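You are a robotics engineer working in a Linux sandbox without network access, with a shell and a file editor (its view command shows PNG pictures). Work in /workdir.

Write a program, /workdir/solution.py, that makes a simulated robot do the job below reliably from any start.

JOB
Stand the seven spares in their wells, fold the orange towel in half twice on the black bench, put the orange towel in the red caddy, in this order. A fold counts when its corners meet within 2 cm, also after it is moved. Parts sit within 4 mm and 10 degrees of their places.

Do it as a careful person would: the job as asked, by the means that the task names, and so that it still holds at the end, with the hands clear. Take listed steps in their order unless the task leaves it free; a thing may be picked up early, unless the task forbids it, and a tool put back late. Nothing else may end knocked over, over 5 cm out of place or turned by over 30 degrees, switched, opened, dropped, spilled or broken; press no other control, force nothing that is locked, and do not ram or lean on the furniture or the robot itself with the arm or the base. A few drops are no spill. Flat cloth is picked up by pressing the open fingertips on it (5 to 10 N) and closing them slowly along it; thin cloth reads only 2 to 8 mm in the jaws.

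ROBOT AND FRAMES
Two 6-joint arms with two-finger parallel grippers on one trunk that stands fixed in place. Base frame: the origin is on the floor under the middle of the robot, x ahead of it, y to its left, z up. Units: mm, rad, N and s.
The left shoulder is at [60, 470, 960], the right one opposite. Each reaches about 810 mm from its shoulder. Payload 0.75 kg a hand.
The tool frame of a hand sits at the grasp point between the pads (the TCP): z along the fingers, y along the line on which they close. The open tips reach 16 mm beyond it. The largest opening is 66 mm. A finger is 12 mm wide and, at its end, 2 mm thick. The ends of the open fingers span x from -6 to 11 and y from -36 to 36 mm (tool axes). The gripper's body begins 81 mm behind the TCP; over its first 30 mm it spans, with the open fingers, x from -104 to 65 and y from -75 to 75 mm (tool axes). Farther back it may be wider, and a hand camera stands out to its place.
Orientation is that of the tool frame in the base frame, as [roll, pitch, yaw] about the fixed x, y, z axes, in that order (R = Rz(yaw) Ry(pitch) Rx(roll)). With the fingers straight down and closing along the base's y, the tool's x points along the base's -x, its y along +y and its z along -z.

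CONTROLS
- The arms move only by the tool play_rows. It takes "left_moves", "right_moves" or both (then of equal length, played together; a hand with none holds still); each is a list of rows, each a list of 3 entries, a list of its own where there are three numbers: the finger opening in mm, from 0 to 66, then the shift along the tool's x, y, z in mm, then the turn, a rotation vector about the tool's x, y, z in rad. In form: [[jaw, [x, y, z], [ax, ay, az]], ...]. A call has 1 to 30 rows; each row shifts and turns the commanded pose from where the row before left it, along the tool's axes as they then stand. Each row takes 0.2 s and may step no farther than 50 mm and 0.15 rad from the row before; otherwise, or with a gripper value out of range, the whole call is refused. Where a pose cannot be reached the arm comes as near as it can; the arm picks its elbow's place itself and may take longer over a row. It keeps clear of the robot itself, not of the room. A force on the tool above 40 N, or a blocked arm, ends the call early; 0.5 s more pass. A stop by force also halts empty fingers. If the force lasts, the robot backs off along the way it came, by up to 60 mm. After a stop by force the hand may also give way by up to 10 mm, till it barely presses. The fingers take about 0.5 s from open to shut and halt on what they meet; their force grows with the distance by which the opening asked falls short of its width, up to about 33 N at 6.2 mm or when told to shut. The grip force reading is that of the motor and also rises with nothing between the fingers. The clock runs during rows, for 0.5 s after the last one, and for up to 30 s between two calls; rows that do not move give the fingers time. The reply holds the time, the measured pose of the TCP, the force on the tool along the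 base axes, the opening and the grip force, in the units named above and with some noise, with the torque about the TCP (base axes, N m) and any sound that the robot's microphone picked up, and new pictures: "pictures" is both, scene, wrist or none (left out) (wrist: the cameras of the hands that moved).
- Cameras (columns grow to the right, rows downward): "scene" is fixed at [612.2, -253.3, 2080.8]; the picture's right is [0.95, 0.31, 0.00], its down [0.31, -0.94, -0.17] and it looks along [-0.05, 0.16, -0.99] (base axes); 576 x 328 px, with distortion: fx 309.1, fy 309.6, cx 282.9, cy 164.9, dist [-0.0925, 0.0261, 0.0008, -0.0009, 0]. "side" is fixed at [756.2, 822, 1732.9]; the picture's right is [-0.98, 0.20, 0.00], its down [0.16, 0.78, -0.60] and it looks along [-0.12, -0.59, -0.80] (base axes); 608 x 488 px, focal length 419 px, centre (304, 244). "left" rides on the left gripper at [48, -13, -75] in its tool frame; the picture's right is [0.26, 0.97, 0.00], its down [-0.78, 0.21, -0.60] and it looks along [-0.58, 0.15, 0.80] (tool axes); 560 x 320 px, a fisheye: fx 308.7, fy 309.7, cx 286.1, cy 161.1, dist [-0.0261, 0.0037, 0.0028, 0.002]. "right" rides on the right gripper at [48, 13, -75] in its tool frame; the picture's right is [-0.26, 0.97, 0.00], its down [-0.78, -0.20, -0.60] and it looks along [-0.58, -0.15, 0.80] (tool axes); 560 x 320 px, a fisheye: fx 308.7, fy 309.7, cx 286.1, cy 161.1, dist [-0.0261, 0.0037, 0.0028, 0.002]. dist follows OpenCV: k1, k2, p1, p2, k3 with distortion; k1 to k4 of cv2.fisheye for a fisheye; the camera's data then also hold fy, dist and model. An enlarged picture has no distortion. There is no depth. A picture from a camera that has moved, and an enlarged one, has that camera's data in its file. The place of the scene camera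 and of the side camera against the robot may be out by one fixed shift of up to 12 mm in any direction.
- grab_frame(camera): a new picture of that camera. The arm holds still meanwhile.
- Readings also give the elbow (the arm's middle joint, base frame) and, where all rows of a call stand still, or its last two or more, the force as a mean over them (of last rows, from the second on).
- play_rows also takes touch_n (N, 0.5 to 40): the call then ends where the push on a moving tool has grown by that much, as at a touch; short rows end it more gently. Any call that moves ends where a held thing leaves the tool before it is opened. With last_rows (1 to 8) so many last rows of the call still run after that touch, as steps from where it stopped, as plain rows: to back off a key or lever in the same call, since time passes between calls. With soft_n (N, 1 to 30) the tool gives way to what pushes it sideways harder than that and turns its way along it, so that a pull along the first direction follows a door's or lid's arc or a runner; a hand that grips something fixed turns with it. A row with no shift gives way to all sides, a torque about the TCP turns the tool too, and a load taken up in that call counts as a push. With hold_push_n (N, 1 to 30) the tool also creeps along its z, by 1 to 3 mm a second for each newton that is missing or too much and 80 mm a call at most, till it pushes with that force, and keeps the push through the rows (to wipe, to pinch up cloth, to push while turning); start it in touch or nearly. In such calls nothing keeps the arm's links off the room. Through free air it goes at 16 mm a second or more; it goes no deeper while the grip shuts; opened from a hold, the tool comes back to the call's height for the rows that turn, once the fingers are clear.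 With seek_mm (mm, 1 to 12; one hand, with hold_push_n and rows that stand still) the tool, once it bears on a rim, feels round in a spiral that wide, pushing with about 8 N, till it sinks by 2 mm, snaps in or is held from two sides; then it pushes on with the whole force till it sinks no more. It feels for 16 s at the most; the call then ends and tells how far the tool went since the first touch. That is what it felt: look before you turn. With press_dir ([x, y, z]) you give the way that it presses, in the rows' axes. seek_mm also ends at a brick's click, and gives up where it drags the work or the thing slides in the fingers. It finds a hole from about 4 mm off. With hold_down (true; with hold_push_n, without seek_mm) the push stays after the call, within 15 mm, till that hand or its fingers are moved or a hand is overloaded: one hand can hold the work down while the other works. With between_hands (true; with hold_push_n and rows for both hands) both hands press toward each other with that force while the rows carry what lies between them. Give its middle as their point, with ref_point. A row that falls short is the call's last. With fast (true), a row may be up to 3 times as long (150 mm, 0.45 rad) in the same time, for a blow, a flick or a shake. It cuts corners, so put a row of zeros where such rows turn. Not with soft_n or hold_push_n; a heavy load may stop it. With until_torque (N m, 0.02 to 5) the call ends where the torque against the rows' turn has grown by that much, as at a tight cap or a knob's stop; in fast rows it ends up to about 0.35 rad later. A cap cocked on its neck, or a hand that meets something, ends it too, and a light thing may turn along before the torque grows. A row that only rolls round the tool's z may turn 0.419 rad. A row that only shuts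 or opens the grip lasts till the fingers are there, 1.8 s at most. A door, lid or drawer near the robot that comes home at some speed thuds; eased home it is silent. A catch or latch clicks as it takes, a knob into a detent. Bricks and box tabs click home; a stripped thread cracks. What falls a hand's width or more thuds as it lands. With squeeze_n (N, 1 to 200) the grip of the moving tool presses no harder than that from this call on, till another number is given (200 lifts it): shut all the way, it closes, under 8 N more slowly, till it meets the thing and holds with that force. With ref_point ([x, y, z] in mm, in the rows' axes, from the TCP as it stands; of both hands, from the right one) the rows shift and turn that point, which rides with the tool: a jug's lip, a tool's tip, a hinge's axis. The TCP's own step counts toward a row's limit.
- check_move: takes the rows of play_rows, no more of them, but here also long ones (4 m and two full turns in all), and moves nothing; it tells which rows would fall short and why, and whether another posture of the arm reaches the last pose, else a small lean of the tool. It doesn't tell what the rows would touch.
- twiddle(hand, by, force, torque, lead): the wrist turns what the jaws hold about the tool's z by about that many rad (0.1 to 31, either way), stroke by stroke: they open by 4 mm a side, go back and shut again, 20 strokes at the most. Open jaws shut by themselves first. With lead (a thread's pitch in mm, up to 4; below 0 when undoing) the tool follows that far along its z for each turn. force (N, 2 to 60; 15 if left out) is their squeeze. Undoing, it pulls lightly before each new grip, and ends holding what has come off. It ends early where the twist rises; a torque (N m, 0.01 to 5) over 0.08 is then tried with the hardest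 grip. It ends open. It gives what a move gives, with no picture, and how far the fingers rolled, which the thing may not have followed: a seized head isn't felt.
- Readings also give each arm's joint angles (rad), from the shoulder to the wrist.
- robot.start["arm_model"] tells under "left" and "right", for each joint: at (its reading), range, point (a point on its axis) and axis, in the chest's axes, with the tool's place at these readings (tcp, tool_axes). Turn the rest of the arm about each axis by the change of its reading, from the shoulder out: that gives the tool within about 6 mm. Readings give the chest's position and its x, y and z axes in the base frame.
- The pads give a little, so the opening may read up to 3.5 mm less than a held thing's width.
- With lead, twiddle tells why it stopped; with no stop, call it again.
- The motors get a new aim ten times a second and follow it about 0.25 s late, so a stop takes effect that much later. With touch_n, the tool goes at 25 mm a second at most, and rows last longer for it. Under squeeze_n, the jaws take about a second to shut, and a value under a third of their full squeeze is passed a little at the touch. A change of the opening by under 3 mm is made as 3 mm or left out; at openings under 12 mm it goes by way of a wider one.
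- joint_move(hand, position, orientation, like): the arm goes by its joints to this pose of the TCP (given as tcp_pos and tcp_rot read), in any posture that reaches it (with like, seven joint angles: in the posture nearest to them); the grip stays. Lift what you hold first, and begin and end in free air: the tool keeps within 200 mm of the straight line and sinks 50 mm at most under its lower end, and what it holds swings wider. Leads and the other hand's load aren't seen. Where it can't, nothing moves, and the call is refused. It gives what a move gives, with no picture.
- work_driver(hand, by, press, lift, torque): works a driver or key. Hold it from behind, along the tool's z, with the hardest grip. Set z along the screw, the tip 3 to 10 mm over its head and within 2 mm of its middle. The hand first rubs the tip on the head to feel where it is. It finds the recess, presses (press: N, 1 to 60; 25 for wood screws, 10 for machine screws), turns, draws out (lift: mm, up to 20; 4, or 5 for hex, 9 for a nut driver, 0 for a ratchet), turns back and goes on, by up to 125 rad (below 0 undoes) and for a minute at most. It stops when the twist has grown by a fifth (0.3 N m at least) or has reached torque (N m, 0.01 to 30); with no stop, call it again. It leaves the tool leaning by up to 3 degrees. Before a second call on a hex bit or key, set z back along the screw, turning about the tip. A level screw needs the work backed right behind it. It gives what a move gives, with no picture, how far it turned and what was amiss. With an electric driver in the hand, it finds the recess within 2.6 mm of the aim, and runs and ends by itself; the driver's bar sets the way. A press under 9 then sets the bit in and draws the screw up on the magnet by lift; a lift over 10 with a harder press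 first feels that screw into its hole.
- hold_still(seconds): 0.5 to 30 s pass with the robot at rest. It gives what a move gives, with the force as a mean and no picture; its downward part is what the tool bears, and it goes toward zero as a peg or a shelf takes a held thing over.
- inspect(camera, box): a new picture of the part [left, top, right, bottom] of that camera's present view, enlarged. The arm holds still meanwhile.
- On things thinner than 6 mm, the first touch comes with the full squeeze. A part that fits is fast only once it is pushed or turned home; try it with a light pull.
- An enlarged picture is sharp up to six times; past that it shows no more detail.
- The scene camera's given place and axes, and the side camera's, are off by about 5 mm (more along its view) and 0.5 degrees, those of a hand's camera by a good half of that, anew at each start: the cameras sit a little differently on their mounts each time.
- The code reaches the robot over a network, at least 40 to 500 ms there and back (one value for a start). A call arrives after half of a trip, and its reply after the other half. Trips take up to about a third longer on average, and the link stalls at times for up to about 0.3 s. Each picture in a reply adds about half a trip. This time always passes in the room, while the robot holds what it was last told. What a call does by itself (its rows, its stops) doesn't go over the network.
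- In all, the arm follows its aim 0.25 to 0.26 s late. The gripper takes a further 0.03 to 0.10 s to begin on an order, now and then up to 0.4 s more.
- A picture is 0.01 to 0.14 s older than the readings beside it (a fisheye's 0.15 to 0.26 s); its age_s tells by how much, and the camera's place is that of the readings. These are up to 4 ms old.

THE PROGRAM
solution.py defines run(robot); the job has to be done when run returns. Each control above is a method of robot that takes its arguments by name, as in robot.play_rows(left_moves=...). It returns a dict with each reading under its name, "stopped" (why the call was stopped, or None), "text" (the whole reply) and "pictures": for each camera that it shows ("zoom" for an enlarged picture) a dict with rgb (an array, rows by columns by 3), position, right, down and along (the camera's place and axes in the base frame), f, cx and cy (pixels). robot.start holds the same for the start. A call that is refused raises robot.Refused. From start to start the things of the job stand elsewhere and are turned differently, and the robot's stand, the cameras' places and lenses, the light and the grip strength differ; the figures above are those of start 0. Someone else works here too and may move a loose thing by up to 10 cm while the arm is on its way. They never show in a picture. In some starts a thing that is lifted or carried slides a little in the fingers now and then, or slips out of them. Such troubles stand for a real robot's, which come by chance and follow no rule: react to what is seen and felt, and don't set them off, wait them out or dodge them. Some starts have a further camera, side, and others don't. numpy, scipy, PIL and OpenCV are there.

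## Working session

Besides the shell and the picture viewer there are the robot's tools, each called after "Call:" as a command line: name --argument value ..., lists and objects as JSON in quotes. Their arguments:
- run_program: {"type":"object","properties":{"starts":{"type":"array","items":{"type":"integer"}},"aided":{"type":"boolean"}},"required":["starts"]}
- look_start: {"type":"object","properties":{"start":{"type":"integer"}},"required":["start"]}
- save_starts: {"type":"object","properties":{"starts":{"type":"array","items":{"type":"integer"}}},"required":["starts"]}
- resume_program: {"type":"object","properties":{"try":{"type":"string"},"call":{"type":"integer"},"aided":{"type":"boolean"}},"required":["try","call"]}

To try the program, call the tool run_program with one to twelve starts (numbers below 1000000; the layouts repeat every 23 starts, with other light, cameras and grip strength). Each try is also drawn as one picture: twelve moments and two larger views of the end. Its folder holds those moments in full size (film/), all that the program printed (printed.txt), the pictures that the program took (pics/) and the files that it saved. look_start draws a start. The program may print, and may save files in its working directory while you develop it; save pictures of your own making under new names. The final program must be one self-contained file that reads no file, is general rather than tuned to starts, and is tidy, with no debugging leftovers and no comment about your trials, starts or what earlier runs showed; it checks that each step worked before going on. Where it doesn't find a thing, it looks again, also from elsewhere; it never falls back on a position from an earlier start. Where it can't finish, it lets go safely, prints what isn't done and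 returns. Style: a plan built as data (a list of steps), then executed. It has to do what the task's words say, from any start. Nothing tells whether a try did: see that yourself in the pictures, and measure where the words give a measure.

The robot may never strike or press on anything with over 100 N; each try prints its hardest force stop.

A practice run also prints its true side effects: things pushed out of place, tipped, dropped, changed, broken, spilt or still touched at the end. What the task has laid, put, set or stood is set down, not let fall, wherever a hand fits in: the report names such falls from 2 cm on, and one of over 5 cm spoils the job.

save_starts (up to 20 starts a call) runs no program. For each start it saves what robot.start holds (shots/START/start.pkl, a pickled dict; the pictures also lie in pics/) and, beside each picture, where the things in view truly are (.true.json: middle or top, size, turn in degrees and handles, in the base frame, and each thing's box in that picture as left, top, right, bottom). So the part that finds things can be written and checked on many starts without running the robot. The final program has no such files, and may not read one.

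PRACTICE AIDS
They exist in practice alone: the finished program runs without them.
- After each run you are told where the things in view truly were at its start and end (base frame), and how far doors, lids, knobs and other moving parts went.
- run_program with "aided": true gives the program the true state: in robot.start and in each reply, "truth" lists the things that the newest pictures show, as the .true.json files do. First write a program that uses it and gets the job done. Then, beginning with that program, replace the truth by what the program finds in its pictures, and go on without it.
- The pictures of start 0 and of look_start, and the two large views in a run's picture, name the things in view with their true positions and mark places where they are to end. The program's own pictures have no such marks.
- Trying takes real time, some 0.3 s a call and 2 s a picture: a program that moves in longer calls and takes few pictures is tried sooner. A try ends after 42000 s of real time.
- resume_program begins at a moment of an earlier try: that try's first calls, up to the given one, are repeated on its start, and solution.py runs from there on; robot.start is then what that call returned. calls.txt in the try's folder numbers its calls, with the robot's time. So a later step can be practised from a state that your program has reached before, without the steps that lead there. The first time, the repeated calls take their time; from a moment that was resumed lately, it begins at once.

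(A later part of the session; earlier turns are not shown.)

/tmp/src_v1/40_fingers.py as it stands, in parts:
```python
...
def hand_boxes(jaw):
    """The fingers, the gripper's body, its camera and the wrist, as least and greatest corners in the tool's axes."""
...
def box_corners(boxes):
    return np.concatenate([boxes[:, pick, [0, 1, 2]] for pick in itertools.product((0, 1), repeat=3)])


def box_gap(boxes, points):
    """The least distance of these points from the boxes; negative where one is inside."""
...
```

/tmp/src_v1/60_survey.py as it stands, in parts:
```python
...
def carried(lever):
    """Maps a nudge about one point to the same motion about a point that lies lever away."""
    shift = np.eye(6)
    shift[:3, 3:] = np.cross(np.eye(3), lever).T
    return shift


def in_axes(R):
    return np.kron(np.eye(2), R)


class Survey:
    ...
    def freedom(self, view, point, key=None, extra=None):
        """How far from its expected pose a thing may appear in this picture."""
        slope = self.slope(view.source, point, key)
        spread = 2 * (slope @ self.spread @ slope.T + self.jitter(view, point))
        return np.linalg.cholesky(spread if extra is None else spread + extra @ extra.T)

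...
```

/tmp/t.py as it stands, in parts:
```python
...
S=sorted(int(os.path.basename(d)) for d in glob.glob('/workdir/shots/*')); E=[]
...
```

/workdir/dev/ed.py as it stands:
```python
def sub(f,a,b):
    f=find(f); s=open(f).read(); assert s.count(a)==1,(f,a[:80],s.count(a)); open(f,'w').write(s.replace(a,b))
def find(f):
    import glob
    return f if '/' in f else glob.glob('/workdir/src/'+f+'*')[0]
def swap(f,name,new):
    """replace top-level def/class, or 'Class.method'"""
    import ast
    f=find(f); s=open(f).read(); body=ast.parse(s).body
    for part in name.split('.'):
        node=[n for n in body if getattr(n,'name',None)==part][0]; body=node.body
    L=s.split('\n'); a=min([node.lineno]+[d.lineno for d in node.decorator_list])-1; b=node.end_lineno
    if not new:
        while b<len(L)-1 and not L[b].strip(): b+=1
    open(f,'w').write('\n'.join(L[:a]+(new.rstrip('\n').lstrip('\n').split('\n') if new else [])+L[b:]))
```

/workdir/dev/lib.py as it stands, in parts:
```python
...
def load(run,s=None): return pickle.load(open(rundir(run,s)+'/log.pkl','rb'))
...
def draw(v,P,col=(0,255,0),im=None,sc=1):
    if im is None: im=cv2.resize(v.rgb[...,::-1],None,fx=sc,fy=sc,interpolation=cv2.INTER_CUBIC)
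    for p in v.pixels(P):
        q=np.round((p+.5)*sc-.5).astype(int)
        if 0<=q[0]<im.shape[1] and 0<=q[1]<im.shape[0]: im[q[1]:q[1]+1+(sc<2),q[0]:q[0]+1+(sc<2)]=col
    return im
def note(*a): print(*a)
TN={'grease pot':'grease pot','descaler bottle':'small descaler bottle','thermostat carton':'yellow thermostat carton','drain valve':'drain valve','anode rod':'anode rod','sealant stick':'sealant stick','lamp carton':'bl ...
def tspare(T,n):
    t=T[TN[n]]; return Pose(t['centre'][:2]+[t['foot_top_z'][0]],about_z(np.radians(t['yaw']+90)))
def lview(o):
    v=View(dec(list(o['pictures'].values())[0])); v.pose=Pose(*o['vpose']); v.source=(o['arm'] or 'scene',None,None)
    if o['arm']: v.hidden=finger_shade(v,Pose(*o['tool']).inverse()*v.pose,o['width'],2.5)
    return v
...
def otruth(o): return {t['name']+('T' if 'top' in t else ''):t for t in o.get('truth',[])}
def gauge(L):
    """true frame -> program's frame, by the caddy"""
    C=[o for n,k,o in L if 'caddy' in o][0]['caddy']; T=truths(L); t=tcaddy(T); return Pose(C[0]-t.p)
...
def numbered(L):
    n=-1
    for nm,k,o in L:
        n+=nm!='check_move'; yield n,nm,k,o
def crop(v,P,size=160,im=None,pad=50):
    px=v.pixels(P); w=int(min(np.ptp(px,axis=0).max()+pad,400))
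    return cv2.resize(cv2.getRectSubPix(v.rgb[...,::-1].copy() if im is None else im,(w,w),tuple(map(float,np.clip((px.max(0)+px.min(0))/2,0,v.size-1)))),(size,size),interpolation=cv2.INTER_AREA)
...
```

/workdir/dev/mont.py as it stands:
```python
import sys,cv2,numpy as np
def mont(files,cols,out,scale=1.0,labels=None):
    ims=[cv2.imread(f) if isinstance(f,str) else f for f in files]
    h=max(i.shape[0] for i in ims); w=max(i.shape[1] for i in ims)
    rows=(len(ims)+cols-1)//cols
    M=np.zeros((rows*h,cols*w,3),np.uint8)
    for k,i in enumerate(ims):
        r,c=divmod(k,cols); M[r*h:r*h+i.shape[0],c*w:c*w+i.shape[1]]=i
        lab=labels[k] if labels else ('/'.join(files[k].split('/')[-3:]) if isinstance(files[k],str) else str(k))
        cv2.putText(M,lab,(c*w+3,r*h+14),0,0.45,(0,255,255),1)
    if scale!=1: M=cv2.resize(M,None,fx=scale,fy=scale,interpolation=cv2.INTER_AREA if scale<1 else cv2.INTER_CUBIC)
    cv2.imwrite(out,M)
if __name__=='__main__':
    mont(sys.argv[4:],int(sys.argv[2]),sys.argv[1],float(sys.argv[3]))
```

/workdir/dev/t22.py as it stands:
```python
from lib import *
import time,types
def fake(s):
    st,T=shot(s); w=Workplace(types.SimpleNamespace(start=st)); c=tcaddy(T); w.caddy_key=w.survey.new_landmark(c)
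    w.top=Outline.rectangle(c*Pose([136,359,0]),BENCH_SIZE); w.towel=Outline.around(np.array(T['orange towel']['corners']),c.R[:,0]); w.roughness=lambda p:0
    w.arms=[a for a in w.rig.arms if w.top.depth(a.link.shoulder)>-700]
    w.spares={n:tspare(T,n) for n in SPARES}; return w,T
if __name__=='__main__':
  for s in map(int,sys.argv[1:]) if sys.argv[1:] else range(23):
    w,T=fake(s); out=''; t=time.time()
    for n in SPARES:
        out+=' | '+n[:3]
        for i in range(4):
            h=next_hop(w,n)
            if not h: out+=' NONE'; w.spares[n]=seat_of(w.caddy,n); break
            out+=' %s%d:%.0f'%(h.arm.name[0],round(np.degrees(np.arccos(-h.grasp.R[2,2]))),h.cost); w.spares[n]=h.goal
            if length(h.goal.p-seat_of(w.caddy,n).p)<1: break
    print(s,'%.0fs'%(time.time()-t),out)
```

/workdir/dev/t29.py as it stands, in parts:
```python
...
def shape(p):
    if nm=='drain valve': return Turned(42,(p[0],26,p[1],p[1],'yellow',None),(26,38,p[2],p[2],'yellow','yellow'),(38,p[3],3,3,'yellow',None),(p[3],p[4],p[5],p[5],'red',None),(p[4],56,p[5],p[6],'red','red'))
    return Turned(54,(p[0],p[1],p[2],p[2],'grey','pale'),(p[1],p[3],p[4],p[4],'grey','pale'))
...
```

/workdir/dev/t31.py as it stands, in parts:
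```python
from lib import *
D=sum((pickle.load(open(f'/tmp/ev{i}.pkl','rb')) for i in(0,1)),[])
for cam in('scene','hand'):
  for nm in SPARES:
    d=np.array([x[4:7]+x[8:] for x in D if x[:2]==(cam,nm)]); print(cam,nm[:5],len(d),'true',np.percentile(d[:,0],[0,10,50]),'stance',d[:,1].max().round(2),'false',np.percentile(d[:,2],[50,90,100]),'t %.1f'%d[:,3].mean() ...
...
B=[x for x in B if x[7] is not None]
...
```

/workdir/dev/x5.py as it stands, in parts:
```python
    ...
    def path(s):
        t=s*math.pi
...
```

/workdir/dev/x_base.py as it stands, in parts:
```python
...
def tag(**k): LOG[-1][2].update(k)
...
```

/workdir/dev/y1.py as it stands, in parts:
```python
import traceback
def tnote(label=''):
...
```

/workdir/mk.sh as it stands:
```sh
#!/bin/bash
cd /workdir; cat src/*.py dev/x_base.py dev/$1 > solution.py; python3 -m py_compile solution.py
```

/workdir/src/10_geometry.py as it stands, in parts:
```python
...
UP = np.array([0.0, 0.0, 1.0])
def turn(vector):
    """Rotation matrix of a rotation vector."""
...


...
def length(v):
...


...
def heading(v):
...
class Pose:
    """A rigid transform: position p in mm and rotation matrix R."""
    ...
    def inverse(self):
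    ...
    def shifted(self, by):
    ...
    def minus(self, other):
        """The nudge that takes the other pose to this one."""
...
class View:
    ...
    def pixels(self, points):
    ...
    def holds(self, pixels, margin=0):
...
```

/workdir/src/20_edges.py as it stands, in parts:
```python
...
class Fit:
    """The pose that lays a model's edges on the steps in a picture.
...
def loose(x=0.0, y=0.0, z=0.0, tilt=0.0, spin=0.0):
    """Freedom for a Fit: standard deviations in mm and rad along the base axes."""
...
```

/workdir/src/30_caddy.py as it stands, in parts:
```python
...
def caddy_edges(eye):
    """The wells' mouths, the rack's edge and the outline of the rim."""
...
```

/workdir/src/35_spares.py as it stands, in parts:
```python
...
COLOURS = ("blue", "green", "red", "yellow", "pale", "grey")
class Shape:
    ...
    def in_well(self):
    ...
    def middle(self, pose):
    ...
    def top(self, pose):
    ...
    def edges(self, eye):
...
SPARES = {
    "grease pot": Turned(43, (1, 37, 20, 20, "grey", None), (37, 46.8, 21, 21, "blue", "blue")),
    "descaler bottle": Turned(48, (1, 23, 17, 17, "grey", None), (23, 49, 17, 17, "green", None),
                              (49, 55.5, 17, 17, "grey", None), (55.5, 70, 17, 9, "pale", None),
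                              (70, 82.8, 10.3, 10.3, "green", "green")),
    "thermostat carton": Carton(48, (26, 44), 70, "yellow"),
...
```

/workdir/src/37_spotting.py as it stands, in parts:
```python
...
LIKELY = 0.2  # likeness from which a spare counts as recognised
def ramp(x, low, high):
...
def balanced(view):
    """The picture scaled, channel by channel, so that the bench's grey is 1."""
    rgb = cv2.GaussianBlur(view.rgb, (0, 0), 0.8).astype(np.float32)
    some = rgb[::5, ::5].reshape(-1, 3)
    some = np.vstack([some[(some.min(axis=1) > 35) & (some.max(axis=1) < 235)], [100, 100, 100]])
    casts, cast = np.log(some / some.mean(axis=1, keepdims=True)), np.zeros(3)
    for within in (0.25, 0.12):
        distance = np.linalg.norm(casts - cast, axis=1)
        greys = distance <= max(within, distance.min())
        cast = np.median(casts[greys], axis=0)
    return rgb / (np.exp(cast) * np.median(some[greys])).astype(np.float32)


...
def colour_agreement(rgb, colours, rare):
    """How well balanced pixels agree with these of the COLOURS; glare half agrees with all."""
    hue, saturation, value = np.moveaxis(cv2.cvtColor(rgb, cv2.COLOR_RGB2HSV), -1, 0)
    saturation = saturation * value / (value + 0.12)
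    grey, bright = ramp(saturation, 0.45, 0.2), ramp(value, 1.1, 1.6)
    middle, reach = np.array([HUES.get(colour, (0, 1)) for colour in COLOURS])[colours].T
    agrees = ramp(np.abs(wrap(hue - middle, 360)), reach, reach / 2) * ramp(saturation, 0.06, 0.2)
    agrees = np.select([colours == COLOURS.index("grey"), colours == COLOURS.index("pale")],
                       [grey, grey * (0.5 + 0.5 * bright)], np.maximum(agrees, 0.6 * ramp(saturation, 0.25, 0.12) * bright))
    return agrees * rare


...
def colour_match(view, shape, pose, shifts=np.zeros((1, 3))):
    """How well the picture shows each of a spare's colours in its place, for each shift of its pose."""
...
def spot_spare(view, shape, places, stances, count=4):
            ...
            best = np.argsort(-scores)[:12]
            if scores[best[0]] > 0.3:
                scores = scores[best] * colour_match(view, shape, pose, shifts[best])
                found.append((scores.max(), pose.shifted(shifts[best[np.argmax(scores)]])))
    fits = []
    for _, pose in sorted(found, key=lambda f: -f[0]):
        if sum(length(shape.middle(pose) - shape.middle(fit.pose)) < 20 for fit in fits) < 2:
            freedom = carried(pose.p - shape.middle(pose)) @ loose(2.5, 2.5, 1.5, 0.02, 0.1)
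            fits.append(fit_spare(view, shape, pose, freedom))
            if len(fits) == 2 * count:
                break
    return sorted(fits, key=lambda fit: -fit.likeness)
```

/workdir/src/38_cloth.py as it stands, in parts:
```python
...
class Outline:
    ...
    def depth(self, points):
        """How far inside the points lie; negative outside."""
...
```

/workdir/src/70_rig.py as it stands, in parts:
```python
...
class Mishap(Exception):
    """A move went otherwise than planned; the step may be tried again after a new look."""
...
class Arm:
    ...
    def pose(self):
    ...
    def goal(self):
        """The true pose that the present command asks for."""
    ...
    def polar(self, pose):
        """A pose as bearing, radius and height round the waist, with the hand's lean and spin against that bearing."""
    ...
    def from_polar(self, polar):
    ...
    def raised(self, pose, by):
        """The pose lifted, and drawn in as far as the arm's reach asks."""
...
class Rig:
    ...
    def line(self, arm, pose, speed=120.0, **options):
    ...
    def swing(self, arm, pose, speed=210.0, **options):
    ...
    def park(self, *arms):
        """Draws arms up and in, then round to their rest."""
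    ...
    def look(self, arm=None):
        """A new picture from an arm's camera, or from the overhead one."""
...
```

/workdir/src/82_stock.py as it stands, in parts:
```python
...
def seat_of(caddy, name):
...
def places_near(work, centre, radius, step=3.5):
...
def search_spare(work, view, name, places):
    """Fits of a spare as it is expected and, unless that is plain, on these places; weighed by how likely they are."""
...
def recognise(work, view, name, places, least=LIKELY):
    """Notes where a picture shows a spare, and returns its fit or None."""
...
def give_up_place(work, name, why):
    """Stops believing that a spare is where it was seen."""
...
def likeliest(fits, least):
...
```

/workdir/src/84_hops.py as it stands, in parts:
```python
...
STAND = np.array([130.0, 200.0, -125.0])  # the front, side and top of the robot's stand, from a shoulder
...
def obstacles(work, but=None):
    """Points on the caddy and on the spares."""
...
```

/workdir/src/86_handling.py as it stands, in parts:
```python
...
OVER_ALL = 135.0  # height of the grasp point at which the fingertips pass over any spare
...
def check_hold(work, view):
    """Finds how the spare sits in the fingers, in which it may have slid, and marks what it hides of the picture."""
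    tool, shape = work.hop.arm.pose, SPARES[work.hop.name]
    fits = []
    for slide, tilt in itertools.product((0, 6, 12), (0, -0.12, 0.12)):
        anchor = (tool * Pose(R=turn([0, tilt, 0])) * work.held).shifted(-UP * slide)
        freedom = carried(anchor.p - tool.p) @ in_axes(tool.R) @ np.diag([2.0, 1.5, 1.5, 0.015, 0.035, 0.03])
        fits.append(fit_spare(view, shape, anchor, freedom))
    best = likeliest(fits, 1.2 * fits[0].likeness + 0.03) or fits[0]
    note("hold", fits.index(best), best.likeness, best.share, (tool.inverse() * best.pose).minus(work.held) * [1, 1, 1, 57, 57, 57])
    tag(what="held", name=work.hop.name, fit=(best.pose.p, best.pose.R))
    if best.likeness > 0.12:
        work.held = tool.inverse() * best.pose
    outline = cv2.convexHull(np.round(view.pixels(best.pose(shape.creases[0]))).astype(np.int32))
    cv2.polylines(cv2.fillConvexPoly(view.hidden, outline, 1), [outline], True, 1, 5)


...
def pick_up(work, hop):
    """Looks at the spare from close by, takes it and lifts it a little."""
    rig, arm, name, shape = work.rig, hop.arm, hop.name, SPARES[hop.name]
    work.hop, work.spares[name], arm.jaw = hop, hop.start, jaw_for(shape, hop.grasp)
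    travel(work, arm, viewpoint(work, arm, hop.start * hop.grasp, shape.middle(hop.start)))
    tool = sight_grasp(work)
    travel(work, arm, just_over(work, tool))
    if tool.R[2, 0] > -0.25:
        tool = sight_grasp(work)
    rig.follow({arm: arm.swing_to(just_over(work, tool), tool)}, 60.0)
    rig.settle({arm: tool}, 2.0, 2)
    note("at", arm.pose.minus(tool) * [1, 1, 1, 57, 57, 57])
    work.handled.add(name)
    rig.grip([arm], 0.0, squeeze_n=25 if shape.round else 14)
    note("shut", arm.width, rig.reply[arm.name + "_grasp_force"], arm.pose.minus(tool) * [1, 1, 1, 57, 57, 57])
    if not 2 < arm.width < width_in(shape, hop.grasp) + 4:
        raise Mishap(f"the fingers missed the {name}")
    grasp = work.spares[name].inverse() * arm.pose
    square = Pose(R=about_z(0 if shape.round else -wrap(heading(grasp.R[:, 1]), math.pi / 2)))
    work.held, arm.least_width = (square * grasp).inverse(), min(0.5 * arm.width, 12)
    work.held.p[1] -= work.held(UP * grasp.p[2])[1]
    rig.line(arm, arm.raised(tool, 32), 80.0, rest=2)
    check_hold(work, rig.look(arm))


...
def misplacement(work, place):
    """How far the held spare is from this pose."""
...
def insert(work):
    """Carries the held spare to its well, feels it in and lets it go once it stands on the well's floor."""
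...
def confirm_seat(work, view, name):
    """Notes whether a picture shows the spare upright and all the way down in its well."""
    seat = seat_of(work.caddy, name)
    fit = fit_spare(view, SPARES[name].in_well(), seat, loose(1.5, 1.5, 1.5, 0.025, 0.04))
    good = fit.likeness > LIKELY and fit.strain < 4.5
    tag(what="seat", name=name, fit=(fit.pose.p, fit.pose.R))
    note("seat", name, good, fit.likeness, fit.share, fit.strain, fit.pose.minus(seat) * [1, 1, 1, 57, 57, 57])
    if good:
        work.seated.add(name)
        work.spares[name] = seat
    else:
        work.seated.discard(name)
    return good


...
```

View /workdir/view/a.png

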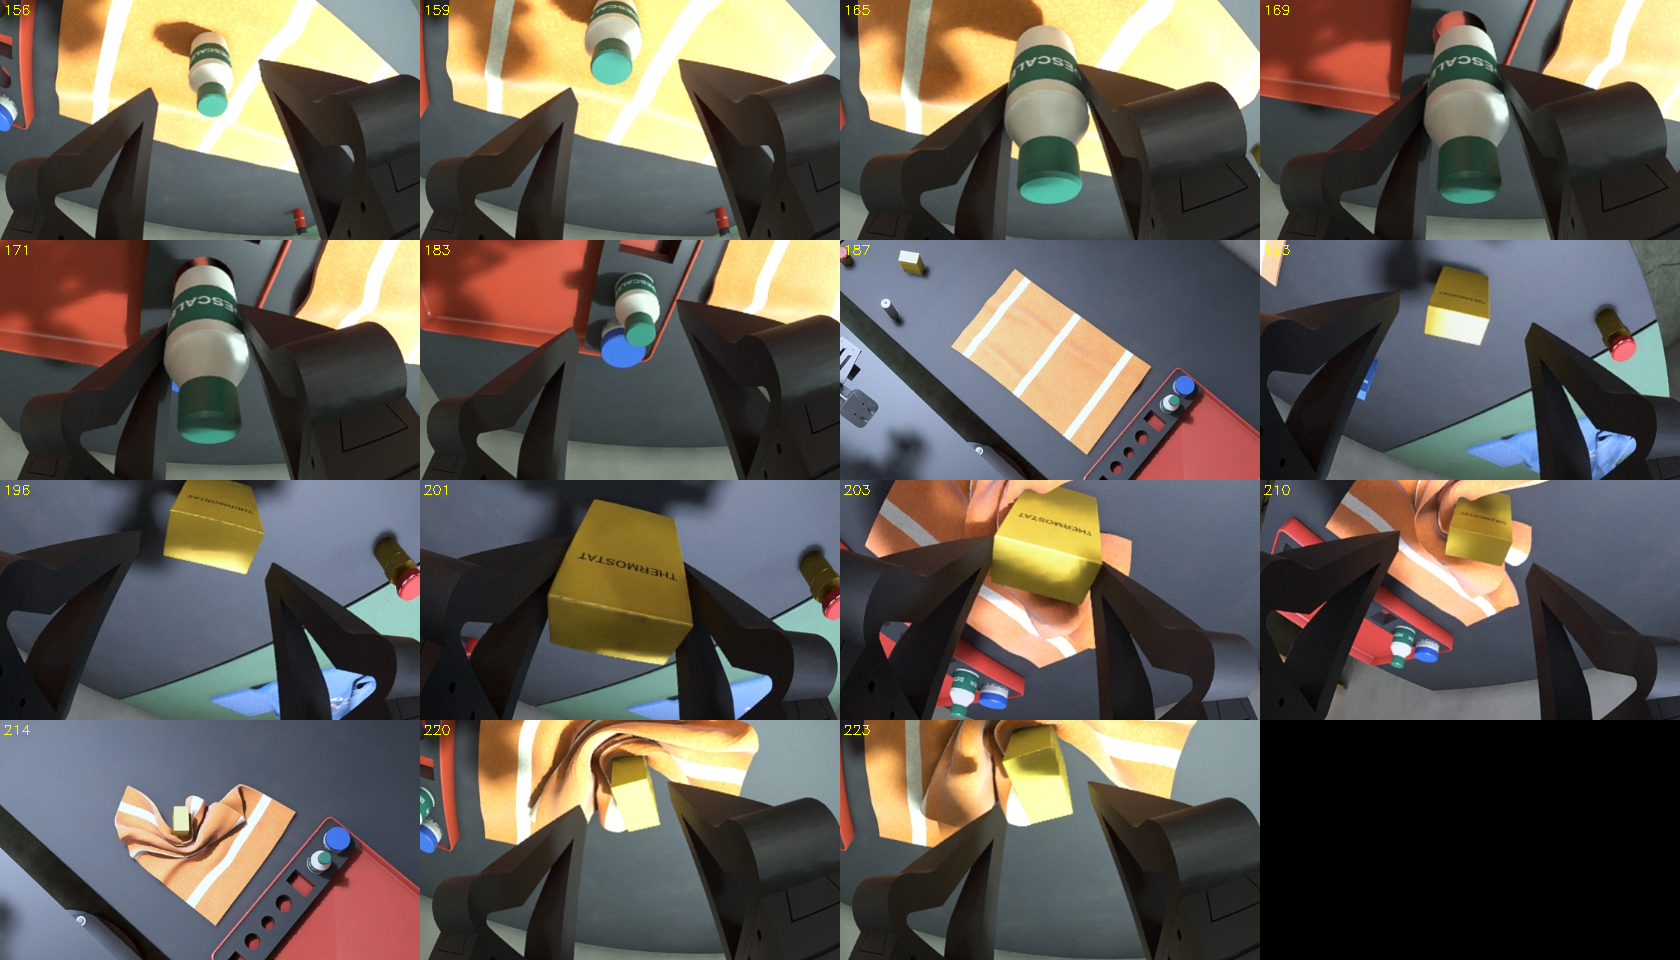

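```bash
cd /workdir/dev; cat > t34.py <<'EOF'
from lib import *
import time
D=pickle.load(open('/tmp/holds.pkl','rb'))
def fit2(view, shape, anchor, freedom, k):
    scale = view.focal[0] / length(shape.middle(anchor) - view.pose.p)
    finest=max(2.5,k*scale)
    reaches = [reach for reach in (24, 14, 8, 5) if 1.5*finest < reach < 2 * scale * length(freedom[:2])] + [1.5*finest, finest]
    fit = Fit(view, shape.edges, anchor, freedom, reaches)
    fit.colour = float(colour_match(view, shape, fit.pose)[0])
    fit.likeness = fit.score * fit.colour**.5 * min(fit.share / 0.3, 1) / shape.clearness
    return fit
k=float(sys.argv[1]); out=[]; t0=time.time()
KEY={(12,508),(2,200),(46,414),(56,446),(61,423),(8,335),(8,502),(50,203),(9,198),(9,226),(9,126),(12,194),(2,72),(8,387),(50,380),(50,443),(50,328)}
for i,d in enumerate(D):
    if (d['s'],d['n']) not in KEY and i%3: continue
    o=d['o']; v=lview(o); sh=SPARES[o['name']]; tool=Pose(*o['tool']); held=Pose(*d['prev'])
    if (sh.middle(tool*held)-d['true'])[2]<-4: continue
    F=[]
    for slide,tilt in itertools.product((0,6,12,19,27),(0,-.12,.12)):
        anchor=(tool*Pose(R=turn([0,tilt,0]))*held).shifted(-UP*slide)
        fr=carried(anchor.p-tool.p)@in_axes(tool.R)@np.diag([2.0,1.5,1.5,0.015,0.035,0.03])
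        f=fit2(v,sh,anchor,fr,k); F.append([f.likeness,*(sh.middle(f.pose)-d['true']),np.degrees(np.arccos(f.pose.R[2,2]))-d['tilt'],f.score,f.colour,f.share,f.strain])
    out.append((d['s'],d['n'],o['name'],np.array(F)))
pickle.dump(out,open(f'/tmp/h{sys.argv[1]}.pkl','wb')); print(time.time()-t0,len(out))
EOF
cat > t35.py <<'EOF'
from lib import *
for k in sys.argv[1:]:
    O=pickle.load(open(f'/tmp/h{k}.pkl','rb')); print('==',k); R=[]
    for s,n,nm,F in O:
        ok=np.abs(F[:,3])<3.5; a=F[ok,0].max() if ok.any() else 0; b=F[~ok,0].max(); R.append((nm,F[0,0] if ok[0] else np.nan))
        if not ok[0] or b>F[0,0]*1.0: print(s,n,nm[:5],'first',F[0,[0,3]],'good %.2f bad %.2f'%(a,b),F[~ok][np.argmax(F[~ok,0]),3].round())
    print({nm[:5]:np.nanpercentile([r[1] for r in R if r[0]==nm],[0,50]) for nm in SPARES})
EOF
export OMP_NUM_THREADS=1; (python3 t34.py 1.3 & python3 t34.py 2.0; wait); python3 t35.py 1.3 2.0
```

```text
28.55002450942993 217
33.55732178688049 217
== 1.3
7 276 drain first [0.67 3.72] good 0.34 bad 0.67 4.0
7 304 drain first [0.73 3.86] good 0.34 bad 0.73 4.0
8 335 drain first [0.76 4.43] good 0.53 bad 0.76 4.0
8 337 drain first [0.76 4.23] good 0.41 bad 0.76 4.0
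8 502 lamp  first [0.78 4.01] good 0.71 bad 0.78 4.0
9 126 desca first [ 0.2  11.33] good 0.59 bad 0.24 -8.0
12 194 therm first [0.35 4.43] good 0.57 bad 0.36 -7.0
12 508 lamp  first [ 0.52 -0.61] good 0.52 bad 0.58 -6.0
2 72 greas first [ 0.28 10.59] good 0.60 bad 0.36 -8.0
2 443 lamp  first [ 0.69 -0.52] good 0.69 bad 0.69 -5.0
8 387 seala first [0.37 3.9 ] good 0.52 bad 0.37 4.0
9 198 therm first [0.36 5.72] good 0.62 bad 0.43 -6.0
9 226 therm first [0.32 8.2 ] good 0.73 bad 0.52 -14.0
50 203 therm first [ 0.22 30.8 ] good 0.29 bad 0.35 4.0
50 328 drain first [ 0.06 12.46] good 0.15 bad 0.19 -16.0
50 380 drain first [ 0.14 27.15] good 0.53 bad 0.35 8.0
50 386 drain first [0.38 1.94] good 0.59 bad 0.47 -4.0
50 443 anode first [0.41 0.09] good 0.41 bad 0.50 -12.0
56 446 lamp  first [ 0.59 -0.05] good 0.59 bad 0.60 -5.0
61 423 lamp  first [ 0.57 -1.2 ] good 0.57 bad 0.64 -6.0
{'greas': array([0.54, 0.66]), 'desca': array([0.31, 0.5 ]), 'therm': array([0.34, 0.7 ]), 'drain': array([0.38, 0.67]), 'anode': array([0.39, 0.48]), 'seala': array([0.46, 0.64]), 'lamp ': array([0.52, 0.71])}
== 2.0
7 276 drain first [0.71 3.63] good 0.40 bad 0.71 4.0
7 304 drain first [0.74 3.69] good 0.42 bad 0.74 4.0
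8 335 drain first [0.79 4.52] good 0.61 bad 0.79 5.0
8 337 drain first [0.8  4.18] good 0.47 bad 0.80 4.0
8 502 lamp  first [0.79 3.94] good 0.72 bad 0.79 4.0
9 126 desca first [ 0.22 11.32] good 0.64 bad 0.27 -8.0
12 194 therm first [0.38 3.61] good 0.59 bad 0.39 -7.0
12 508 lamp  first [ 0.58 -0.46] good 0.58 bad 0.61 -6.0
13 312 anode first [ 0.47 -0.6 ] good 0.47 bad 0.48 -13.0
2 72 greas first [ 0.32 10.58] good 0.63 bad 0.40 -8.0
8 161 desca first [ 0.41 -0.77] good 0.41 bad 0.41 -5.0
9 198 therm first [0.37 5.73] good 0.63 bad 0.46 -6.0
9 226 therm first [0.29 7.66] good 0.75 bad 0.53 -13.0
50 203 therm first [ 0.26 30.78] good 0.34 bad 0.40 4.0
50 328 drain first [ 0.08 12.42] good 0.20 bad 0.23 -16.0
50 380 drain first [ 0.15 26.98] good 0.59 bad 0.47 8.0
50 386 drain first [0.5  2.05] good 0.64 bad 0.59 -4.0
50 443 anode first [0.46 0.18] good 0.46 bad 0.53 -19.0
{'greas': array([0.59, 0.7 ]), 'desca': array([0.34, 0.53]), 'therm': array([0.38, 0.74]), 'drain': array([0.5 , 0.71]), 'anode': array([0.41, 0.48]), 'seala': array([0.43, 0.67]), 'lamp ': array([0.58, 0.75])}
```

```bash
cd /workdir/dev && cat > /tmp/e.py <<'EOF'
import sys; sys.path.insert(0,'/workdir/dev')
from ed import *
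sub('37','''        cast = np.median(casts[greys], axis=0)
''','''        cast = np.median(casts[greys & (some[:, 2] >= np.percentile(some[greys, 2], 75))], axis=0)
''')
swap('37','fit_spare','''
def fit_spare(view, shape, anchor, freedom, colour_weight=0.5):
    """The best fit of a spare near where it is expected, with its likeness by edges and colours."""
    scale = view.focal[0] / length(shape.middle(anchor) - view.pose.p)
    finest = max(2.5, 1.6 * scale)
    reaches = [reach for reach in (24, 14, 8, 5) if 1.6 * finest < reach < 2 * scale * length(freedom[:2])]
    fit = Fit(view, shape.edges, anchor, freedom, reaches + [1.6 * finest, finest])
    colour = float(colour_match(view, shape, fit.pose)[0]) ** colour_weight
    fit.likeness = fit.score * colour * min(fit.share / 0.6, 1) / shape.clearness
    return fit
''')
sub('37','fits.append(fit_spare(view, shape, pose, freedom))','fits.append(fit_spare(view, shape, pose, freedom, 1.0))')
sub('37','''these of the COLOURS; glare half agrees with all."""''','''these of the COLOURS; glare and deep shade half agree with all."""')
sub('37','''    agrees = np.select([colours == COLOURS.index("grey"), colours == COLOURS.index("pale")],
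                       [grey, grey * (0.5 + 0.5 * bright)], np.maximum(agrees, 0.6 * ramp(saturation, 0.25, 0.12) * bright))
''','''    washed_out = ramp(saturation, 0.25, 0.12) * (0.6 * bright + 0.25 * ramp(value, 0.5, 0.3))
    agrees = np.select([colours == COLOURS.index("grey"), colours == COLOURS.index("pale")],
                       [grey, grey * (0.5 + 0.5 * bright)], np.maximum(agrees, washed_out))
''')
sub('38','glaring = view.rgb[..., 0] > 235','glaring = view.rgb[..., 0] > 0.92 * max(np.percentile(view.rgb[::3, ::3, 0], 99.5), 210)')
sub('38','if not solid[body].all():','if not body.any() or not solid[body].all():')
sub('70','any(length(arm.aim.p - arm.read_pose.p) > 50 for arm in commands)','any(length(arm.goal.p - arm.pose.p) > 50 for arm in commands)')
sub('82','''        fits[0].likeness *= 1.3
''','''        fits[0].likeness *= 1.1
''')
sub('82','''    shape, fits = SPARES[name], []
''','''    shape, view, fits = SPARES[name], without_caddy(work, view), []
''')
sub('82','''def refit_spare(''','''def without_caddy(work, view):
    """The picture with the caddy's edges hidden, so that they aren't taken for those of a spare."""
    view, caddy = copy.copy(view), work.caddy
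    view.hidden = np.array(getattr(view, "hidden", np.zeros(view.rgb.shape[:2], np.uint8)))
    points, tangents = caddy_edges(caddy.inverse()(view.pose.p))
    starts, ends = (np.round(view.pixels(caddy(points + step * tangents))).astype(int) for step in (-3, 3))
    widths = np.ceil(2.5 * view.focal[0] / np.linalg.norm(caddy(points) - view.pose.p, axis=1)).astype(int)
    for start, end, width in zip(*(column[view.holds(starts, -30)].tolist() for column in (starts, ends, widths))):
        cv2.line(view.hidden, start, end, 1, width)
    return view


def refit_spare(''')
swap('84','clearance','''
def clearance(work, arm, tool, boxes, points):
    """How far a hand at this pose stays from the points, the bench, the towel's wrinkles and the robot's stand."""
    corners = tool(box_corners(boxes))
    stand = np.max((corners - arm.link.shoulder) * [1, np.sign(arm.link.shoulder[1]), 1] - STAND, axis=1)
    near = np.all((points > corners.min(axis=0) - 25) & (points < corners.max(axis=0) + 25), axis=1)
    height = corners[:, 2].min() - work.bench
    if height < 30 and work.towel.depth(corners[corners[:, 2] < work.bench + height + 5]).max() > -10:
        height = max(height - 10, min(height - 5, -2))
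    return min(box_gap(boxes, tool.inverse()(points[near])), stand.min(), height + 3)
''')
sub('84','''[(shape.grip_height, 8, 0.5)]
''','''[
        (holds[0][0], 8, 0.5), (holds[0][0], 12, 2.5), (shape.grip_height, 8, 0.5)]
''')
swap('86','travel','''
def travel(work, arm, tool):
    """Takes the hand over everything in its way to a pose, so high that a held spare could slide without touching."""
    rig, boxes, start = work.rig, hand_boxes(arm.width), arm.goal
    rig.park(*[other for other in rig.arms if other is not arm])
    points, lowest, sweeps = obstacles(work, work.held and work.hop.name), work.bench + OVER_ALL, [(boxes, 0, 20)]
    if work.held:
        shape, lowest = SPARES[work.hop.name], min(start.p[2], tool.p[2])
        load, slide = work.held(shape.spots[0]), shape.top(start * work.held) - start.p[2] + 16
        sweeps.append((np.array([[load.min(axis=0), load.max(axis=0)]]), slide, 6))
    for height in lowest + np.arange(0, 200, 8):
        ends = [arm.raised(end, max(height - end.p[2], 0)) for end in (start, tool)]
        poses = [arm.from_polar(polar) for polar in np.linspace(arm.polar(ends[0]), arm.polar(ends[1]), 30)]
        if all(clearance(work, arm, pose.shifted(-UP * drop), body, points) > room
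               for body, drop, room in sweeps for pose in poses):
            break
    speed, sinks = 110.0 if work.held else 200.0, ends[1].p[2] > tool.p[2] + 3
    if ends[0].p[2] > start.p[2] + 3:
        rig.line(arm, ends[0], speed, rest=0)
    rig.swing(arm, ends[1] if sinks else tool, speed, rest=0 if sinks else 2)
    if sinks:
        rig.line(arm, tool, 0.7 * speed, rest=2)
''')
swap('86','check_hold','''
def check_hold(work, view):
    """Finds how the spare sits in the fingers, in which it may have slid, and marks what it hides of the picture."""
    tool, shape, plain = work.hop.arm.pose, SPARES[work.hop.name], without_caddy(work, view)

    def slid(slide, tilt):
        anchor = (tool * Pose(R=turn([0, tilt, 0])) * work.held).shifted(-UP * slide)
        freedom = carried(anchor.p - tool.p) @ in_axes(tool.R) @ np.diag([2.0, 1.5, 1.5, 0.015, 0.035, 0.03])
        return fit_spare(plain, shape, anchor, freedom)

    fits = [slid(slide, tilt) for slide in (0, 6, 12, 19, 26, 33, -6, -12) for tilt in (0, -0.12, 0.12)]
    if not likeliest(fits, 0.3):
        fits += [slid(slide, tilt) for slide in (0, 7) for tilt in np.arange(-1.5, 1.6, 0.15)]
    best = likeliest(fits, max(1.3 * fits[0].likeness + 0.02, LIKELY)) or fits[0]
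    note("hold", fits.index(best), best.likeness, best.share, (tool.inverse() * best.pose).minus(work.held) * [1, 1, 1, 57, 57, 57])
    tag(what="held", name=work.hop.name, fit=(best.pose.p, best.pose.R))
    if best.likeness > LIKELY:
        work.held = tool.inverse() * best.pose
    outline = cv2.convexHull(np.round(view.pixels(best.pose(shape.creases[0]))).astype(np.int32))
    cv2.polylines(cv2.fillConvexPoly(view.hidden, outline, 1), [outline], True, 1, 5)
''')
sub('86','''        raise Mishap(f"the fingers missed the {name}")''','''        give_up_place(work, name, f"the fingers missed the {name}")''')
sub('86','''            note("in", attempt,''','''            if misplacement(work, place)[2] > 3:
                check_hold(work, rig.look(arm))
            note("in", attempt,''')
sub('86','fit.likeness > LIKELY and fit.strain < 4.5','fit.likeness > 1.25 * LIKELY and fit.strain < 4.5')
EOF
python3 /tmp/e.py && cd /workdir && ./mk.sh y1.py && cat runs/030_*/notes.txt | grep "\] in " | sed 's/[][]/ /g' | awk '{print $6}' | sort -n | awk '{a[NR]=$1} END{print a[1],a[int(NR/10)],a[int(NR/2)],a[int(NR*.9)],a[NR-1],a[NR]}'; cat runs/030_*/notes.txt | grep "\] seat " | awk '{print $6}' | sort -n | head -5 | xargs; cd dev; export OMP_NUM_THREADS=1; (python3 t30.py 0 30 & python3 t30.py 1 30; wait); python3 t31.py
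```

```text
scene greas 10 true [0.33 0.34 0.4 ] stance 0.0 false [0.13 0.17 0.18] t 0.8
scene desca 11 true [0.33 0.37 0.41] stance 0.0 false [0.12 0.15 0.16] t 0.4
scene therm 10 true [0.47 0.48 0.6 ] stance 0.0 false [0.26 0.43 0.44] t 2.4
scene drain 11 true [0.35 0.35 0.53] stance 0.0 false [0.16 0.37 0.39] t 0.9
scene anode 10 true [0.56 0.57 0.64] stance 0.0 false [0.25 0.32 0.38] t 0.2
scene seala 10 true [0.35 0.57 0.61] stance 0.0 false [0.24 0.26 0.3 ] t 0.3
scene lamp  10 true [0.47 0.51 0.57] stance 0.0 false [0.33 0.35 0.35] t 1.0
hand greas 48 true [0.34 0.46 0.62] stance 0.41 false [0.14 0.18 0.21] t 0.4
hand desca 64 true [0.   0.   0.41] stance 0.2 false [0.1  0.14 0.17] t 0.5
hand therm 45 true [0.27 0.4  0.57] stance 0.59 false [0.29 0.43 0.61] t 0.4
hand drain 53 true [0.23 0.32 0.41] stance 0.22 false [0.11 0.2  0.25] t 0.6
hand anode 59 true [0.   0.27 0.39] stance 0.36 false [0.21 0.31 0.37] t 0.3
hand seala 43 true [0.35 0.46 0.52] stance 0.36 false [0.12 0.19 0.23] t 0.4
hand lamp  42 true [0.45 0.51 0.59] stance 0.34 false [0.24 0.35 0.49] t 0.3
[('hand', 'anod', 46, 314, 0.27, 0.24, 0.12), ('hand', 'anod', 57, 301, 0.35, 0.36, 0.33), ('hand', 'grea', 5, 86, 0.34, 0.41, 0.12), ('hand', 'desc', 5, 151, 0.0, 0.11, 0.06), ('hand', 'desc', 5, 182, 0.0, 0.16, 0.06), ('hand', 'desc', 5, 213, 0.0, 0.15, 0.09), ('hand', 'desc', 5, 297, 0.0, 0.16, 0.06), ('hand', 'desc', 5, 328, 0.0, 0.16, 0.06), ('hand', 'desc', 5, 359, 0.0, 0.16, 0.09), ('hand', 'desc', 5, 443, 0.0, 0.16, 0.08), ('hand', 'desc', 5, 474, 0.0, 0.1, 0.06), ('hand', 'ther', 50, 210, 0.3, 0.12, 0.28), ('hand', 'anod', 50, 424, 0.34, 0.22, 0.33), ('hand', 'anod', 50, 525, 0.0, 0.0, 0.06), ('hand', 'anod', 50, 556, 0.23, 0.0, 0.26), ('hand', 'anod', 50, 597, 0.02, 0.0, 0.04), ('hand', 'anod',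 56, 321, 0.39, 0.36, 0.37), ('hand', 'seal', 56, 394, 0.35, 0.36, 0.2)]  File "/tmp/e.py", line 109
    note("in", attempt,''')
                       ^
SyntaxError: unterminated triple-quoted string literal (detected at line 110)
cat: 'runs/030_*/notes.txt': No such file or directory
bash: cd: dev: No such file or directory
```

```bash
cd /workdir/dev; grep -n "'''" /tmp/e.py | awk -F"'''" '{n+=NF-1; print n, $0}' | cut -c1-110 | tail -22
```

```text
12 21:''','''    washed_out = ramp(saturation, 0.25, 0.12) * (0.6 * bright + 0.25 * ramp(value, 0.5, 0.3))
13 24:''')
14 28:sub('82','''        fits[0].likeness *= 1.3
16 29:''','''        fits[0].likeness *= 1.1
17 30:''')
18 31:sub('82','''    shape, fits = SPARES[name], []
20 32:''','''    shape, view, fits = SPARES[name], without_caddy(work, view), []
21 33:''')
24 34:sub('82','''def refit_spare(''','''def without_caddy(work, view):
25 46:def refit_spare(''')
26 47:swap('84','clearance','''
27 57:''')
28 58:sub('84','''[(shape.grip_height, 8, 0.5)]
30 59:''','''[
31 61:''')
32 62:swap('86','travel','''
33 84:''')
34 85:swap('86','check_hold','''
35 105:''')
39 106:sub('86','''        raise Mishap(f"the fingers missed the {name}")''','''        give_up_place(work, na
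42 107:sub('86','''            note("in", attempt,''','''            if misplacement(work, place)[2] > 3:
43 109:            note("in", attempt,''')
```

```bash
cd /workdir/dev; sed -i "/these of the COLOURS/c\sub('37','glare half agrees with all','glare and deep shade half agree with all')" /tmp/e.py; python3 /tmp/e.py && cd /workdir && ./mk.sh y1.py && cat runs/030_*/notes.txt | grep "\] in " | sed 's/[][]/ /g' | awk '{print $6}' | sort -n | awk '{a[NR]=$1} END{print a[1],a[int(NR/10)],a[int(NR/2)],a[int(NR*.9)],a[NR-1],a[NR]}' && cat runs/030_*/notes.txt | grep "\] seat " | awk '{print $6}' | sort -n | head -5 | xargs && cd dev && export OMP_NUM_THREADS=1 && (python3 t30.py 0 30 & python3 t30.py 1 30; wait) && python3 t31.py | cut -c1-900
```

```text
-1.8 -1.6 -0.4 2.1 5.9 6.7
0.04 0.04 0.06 0.17 0.18
scene greas 10 true [0.33 0.34 0.4 ] stance 0.0 false [0.13 0.17 0.18] t 0.8
scene desca 11 true [0.33 0.37 0.41] stance 0.0 false [0.13 0.15 0.16] t 0.4
scene therm 10 true [0.47 0.48 0.61] stance 0.0 false [0.26 0.44 0.44] t 2.4
scene drain 11 true [0.35 0.35 0.53] stance 0.0 false [0.16 0.37 0.39] t 0.9
scene anode 10 true [0.56 0.57 0.64] stance 0.0 false [0.25 0.33 0.37] t 0.2
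scene seala 10 true [0.35 0.57 0.61] stance 0.0 false [0.24 0.26 0.3 ] t 0.3
scene lamp  10 true [0.47 0.51 0.57] stance 0.0 false [0.33 0.35 0.35] t 1.0
hand greas 48 true [0.34 0.46 0.64] stance 0.41 false [0.15 0.18 0.21] t 0.4
hand desca 64 true [0.   0.06 0.41] stance 0.22 false [0.1  0.14 0.16] t 0.5
hand therm 45 true [0.3  0.38 0.56] stance 0.55 false [0.29 0.39 0.61] t 0.4
hand drain 53 true [0.24 0.28 0.44] stance 0.23 false [0.12 0.21 0.25] t 0.6
hand anode 59 true [0.   0.29 0.4 ] stance 0.39 false [0.21 0.32 0.37] t 0.3
hand seala 43 true [0.45 0.48 0.54] stance 0.37 false [0.13 0.2  0.24] t 0.4
hand lamp  42 true [0.49 0.54 0.6 ] stance 0.34 false [0.24 0.35 0.49] t 0.3
[('hand', 'anod', 57, 301, 0.36, 0.37, 0.35), ('hand', 'grea', 5, 86, 0.34, 0.41, 0.12), ('hand', 'desc', 5, 182, 0.0, 0.22, 0.08), ('hand', 'desc', 5, 213, 0.0, 0.2, 0.08), ('hand', 'desc', 5, 297, 0.0, 0.21, 0.06), ('hand', 'desc', 5, 328, 0.0, 0.21, 0.07), ('hand', 'desc', 5, 359, 0.0, 0.21, 0.09), ('hand', 'desc', 5, 443, 0.0, 0.22, 0.07), ('hand', 'desc', 5, 474, 0.0, 0.21, 0.05), ('hand', 'ther', 50, 210, 0.3, 0.12, 0.28), ('hand', 'anod', 50, 424, 0.36, 0.24, 0.34), ('hand', 'anod', 50, 525, 0.0, 0.0, 0.06), ('hand', 'anod', 50, 556, 0.18, 0.0, 0.25), ('hand', 'anod', 50, 597, 0.02, 0.0, 0.04), ('hand', 'anod', 56, 321, 0.4, 0.37, 0.37)]
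```

```bash
cd /workdir/dev; grep "\] seat .*False" ../runs/030_*/notes.txt | cut -c9-110; cat > t36.py <<'EOF'
"""recognise() with expected pose on logged hand views; seats"""
from lib import *
from t22 import fake
import types
ims=[];lab=[]; S=[]
for run in map(int,sys.argv[1:]):
 for s in starts(run):
    L=load(run,s); w,T0=fake(s%23); w.handled=set(SPARES)
    C=[o['caddy'] for n,k,o in L if 'caddy' in o]
    if not C: continue
    C=Pose(*C[0]); w.survey['bench'][0]=C.p[2]; w.survey[w.caddy_key][:]=[*C.p[:2],heading(C.R[:,0])]; G=gauge(L)
    for n,_,k,o in numbered(L):
        nm=o.get('name'); t=otruth(o).get(TN.get(nm))
        if o.get('what')=='sight' and t and t['tilt']<10:
            v=lview(o); sh=SPARES[nm]; P=G*tspare(otruth(o),nm); w.spares={nm:P}
            if not v.holds(v.pixels(t['centre']),20): continue
            F=search_spare(w,v,nm,places_near(w,P.p,24)); b=likeliest(F,LIKELY); S.append((nm,F[0].likeness))
            if not b or length(b.pose.p-P.p)>8 or b.pose.R[2,2]<.9:
                print(run,s,n,nm,round(F[0].likeness,2),b and round(b.likeness,2)); b=b or F[0]
                ims.append(crop(v,P(sh.creases[0]),200,draw(v,b.pose(sh.edges(b.pose.inverse()(v.pose.p))[0])))); lab.append(f'{s}:{n}')
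        if o.get('what')=='seat' and t:
            v=lview(o); f=fit_spare(v,SPARES[nm].in_well(),seat_of(w.caddy,nm),loose(1.5,1.5,1.5,.025,.04))
            if f.likeness<.35: print('seat',run,s,n,nm,round(f.likeness,2),round(f.share,2),t['tilt'],np.round(G(t['centre'])-seat_of(w.caddy,nm).p))
print({nm[:5]:np.percentile([r[1] for r in S if r[0]==nm],[0,5,50]) for nm in SPARES})
if ims: mont(ims[:24],6,'/workdir/view/a.png',labels=lab)
EOF
export OMP_NUM_THREADS=1; python3 t36.py 29 > /tmp/a.txt & python3 t36.py 30; wait; cat /tmp/a.txt
```

```text
030_start2/notes.txt:[493] seat descaler bottle False 0.19 1.00 0.68 [ 0.3  0.9 -0.3  0.  -0.1 -0. ]
030_start2/notes.txt:[500] seat descaler bottle False 0.17 1.00 0.54 [ 0.3  0.7 -0.2  0.1 -0.2 -0. ]
030_start49/notes.txt:[475] seat descaler bottle False 0.19 1.00 1.04 [ 1.   1.2 -0.   0.1 -0.2 -0. ]
030_start49/notes.txt:[482] seat descaler bottle False 0.19 1.00 0.99 [ 0.9  1.1  0.   0.1 -0.3  0. ]
030_start5/notes.txt:[244] seat descaler bottle False 0.04 1.00 0.97 [-1.  -1.   0.2 -0.2 -0.2 -0. ]
030_start5/notes.txt:[390] seat descaler bottle False 0.04 1.00 1.12 [-1.2 -1.1  0.2 -0.1  0.4  0. ]
030_start50/notes.txt:[458] seat anode rod False 0.06 1.00 0.42 [-0.  -0.2 -0.1  0.6 -0.1 -0. ]
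030_start61/notes.txt:[469] seat descaler bottle False 0.19 1.00 0.66 [ 0.1  1.   0.   0.1 -0.  -0. ]
030_start9/notes.txt:[501] seat descaler bottle False 0.18 1.00 0.76 [ 0.5  0.9 -0.2  0.3 -0.3 -0. ]
030_start9/notes.txt:[508] seat descaler bottle False 0.19 1.00 0.68 [ 0.5  0.7 -0.3  0.3 -0.3 -0. ]
seat 30 2 493 descaler bottle 0.31 1.0 0 [ 1.  2. 42.]
seat 30 2 500 descaler bottle 0.29 1.0 0 [ 1.  2. 42.]
seat 30 5 244 descaler bottle 0.08 1.0 0 [-196.  273.   38.]
seat 30 5 390 descaler bottle 0.08 1.0 0 [-196.  273.   38.]
seat 30 8 540 grease pot 0.27 1.0 0 [-0.  1. 24.]
seat 30 9 501 descaler bottle 0.29 1.0 0 [ 1.  1. 42.]
seat 30 9 508 descaler bottle 0.3 1.0 0 [ 1.  1. 42.]
30 46 45 grease pot 0.29 0.67
30 46 166 thermostat carton 0.82 0.82
30 46 169 thermostat carton 0.85 0.85
30 46 227 drain valve 0.72 0.72
30 46 230 drain valve 0.67 0.67
30 46 285 anode rod 0.62 0.62
30 46 288 anode rod 0.15 0.52
30 46 345 sealant stick 0.64 0.64
30 46 404 lamp carton 0.65 0.65
30 46 407 lamp carton 0.74 0.74
seat 30 46 471 grease pot 0.24 1.0 0 [ 1.  2. 24.]
seat 30 49 475 descaler bottle 0.32 1.0 0 [ 1.  3. 42.]
seat 30 49 482 descaler bottle 0.32 1.0 0 [ 1.  3. 42.]
seat 30 50 458 anode rod 0.09 1.0 90 [  -5. -245.   11.]
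seat 30 52 506 descaler bottle 0.35 1.0 0 [ 0.  3. 42.]
seat 30 56 492 grease pot 0.23 1.0 0 [ 0.  2. 24.]
seat 30 56 494 descaler bottle 0.26 1.0 0 [-1.  2. 42.]
seat 30 57 469 grease pot 0.24 1.0 0 [ 2.  2. 24.]
30 61 176 thermostat carton 0.58 0.58
30 61 179 thermostat carton 0.7 0.7
seat 30 61 469 descaler bottle 0.33 1.0 0 [-0.  2. 42.]
seat 30 61 476 descaler bottle 0.34 1.0 0 [-0.  2. 42.]
{'greas': array([0.29, 0.43, 0.69]), 'desca': array([0.34, 0.36, 0.55]), 'therm': array([0.49, 0.52, 0.66]), 'drain': array([0.39, 0.41, 0.55]), 'anode': array([0.15, 0.4 , 0.51]), 'seala': array([0.15, 0.54, 0.61]), 'lamp ': array([0.57, 0.6 , 0.66])}
29 14 109 descaler bottle 0.24 0.64
29 14 112 descaler bottle 0.67 0.67
29 14 199 thermostat carton 0.65 0.65
29 14 202 thermostat carton 0.63 0.63
29 14 472 lamp carton 0.7 0.7
29 14 475 lamp carton 0.73 0.73
{'greas': array([0.4 , 0.52, 0.64]), 'desca': array([0.24, 0.42, 0.54]), 'therm': array([0.46, 0.53, 0.66]), 'drain': array([0.37, 0.43, 0.56]), 'anode': array([0.07, 0.36, 0.5 ]), 'seala': array([0.15, 0.51, 0.57]), 'lamp ': array([0.46, 0.49, 0.63])}
```

```bash
cd /workdir/dev; cat > /tmp/t.py <<'EOF'
import sys; sys.path.insert(0,'/workdir/dev')
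from lib import *
R=[];ims=[]
for s in starts(30):
    L=load(30,s); C=[o['caddy'] for n,k,o in L if 'caddy' in o]
    if not C: continue
    C=Pose(*C[0])
    for n,_,k,o in numbered(L):
        if o.get('what')=='seat':
            v=lview(o); nm=o['name']; F=[fit_spare(v,SPARES[nm].in_well(),seat_of(C,nm).shifted(-UP*d),loose(1.5,1.5,1.5,.025,.04),.25) for d in(0,8,20)]
            if (s,n) in((5,244),(5,390),(50,458)): print('empty',F[0].likeness)
            else: R.append((nm,[f.likeness for f in F]))
            if s==56 and n>490: ims.append(crop(v,F[0].pose(SPARES[nm].creases[0]),200,draw(v,F[0].pose(SPARES[nm].in_well().edges(F[0].pose.inverse()(v.pose.p))[0]))))
for nm in SPARES:
    a=np.array([r[1] for r in R if r[0]==nm]); print(nm,np.percentile(a[:,0],[0,50]),np.percentile(a[:,1],[50,100]),np.percentile(a[:,2],[50,100]),(a[:,0]/a[:,2]).min().round(2))
mont(ims,7,'/workdir/view/a.png')
EOF
python3 /tmp/t.py
```

```text
empty 0.10824803961443422
empty 0.11138798315039349
empty 0.10107177527609827
grease pot [0.24 0.52] [0.35 0.45] [0.24 0.33] 1.62
descaler bottle [0.29 0.53] [0.24 0.31] [0.14 0.19] 2.7
thermostat carton [0.5  0.61] [0.38 0.66] [0.24 0.34] 2.03
drain valve [0.46 0.55] [0.33 0.49] [0.17 0.3 ] 1.91
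anode rod [0.43 0.54] [0.33 0.39] [0.22 0.29] 1.94
sealant stick [0.39 0.46] [0.3  0.39] [0.23 0.29] 1.61
lamp carton [0.41 0.56] [0.41 0.74] [0.3  0.41] 1.49
```

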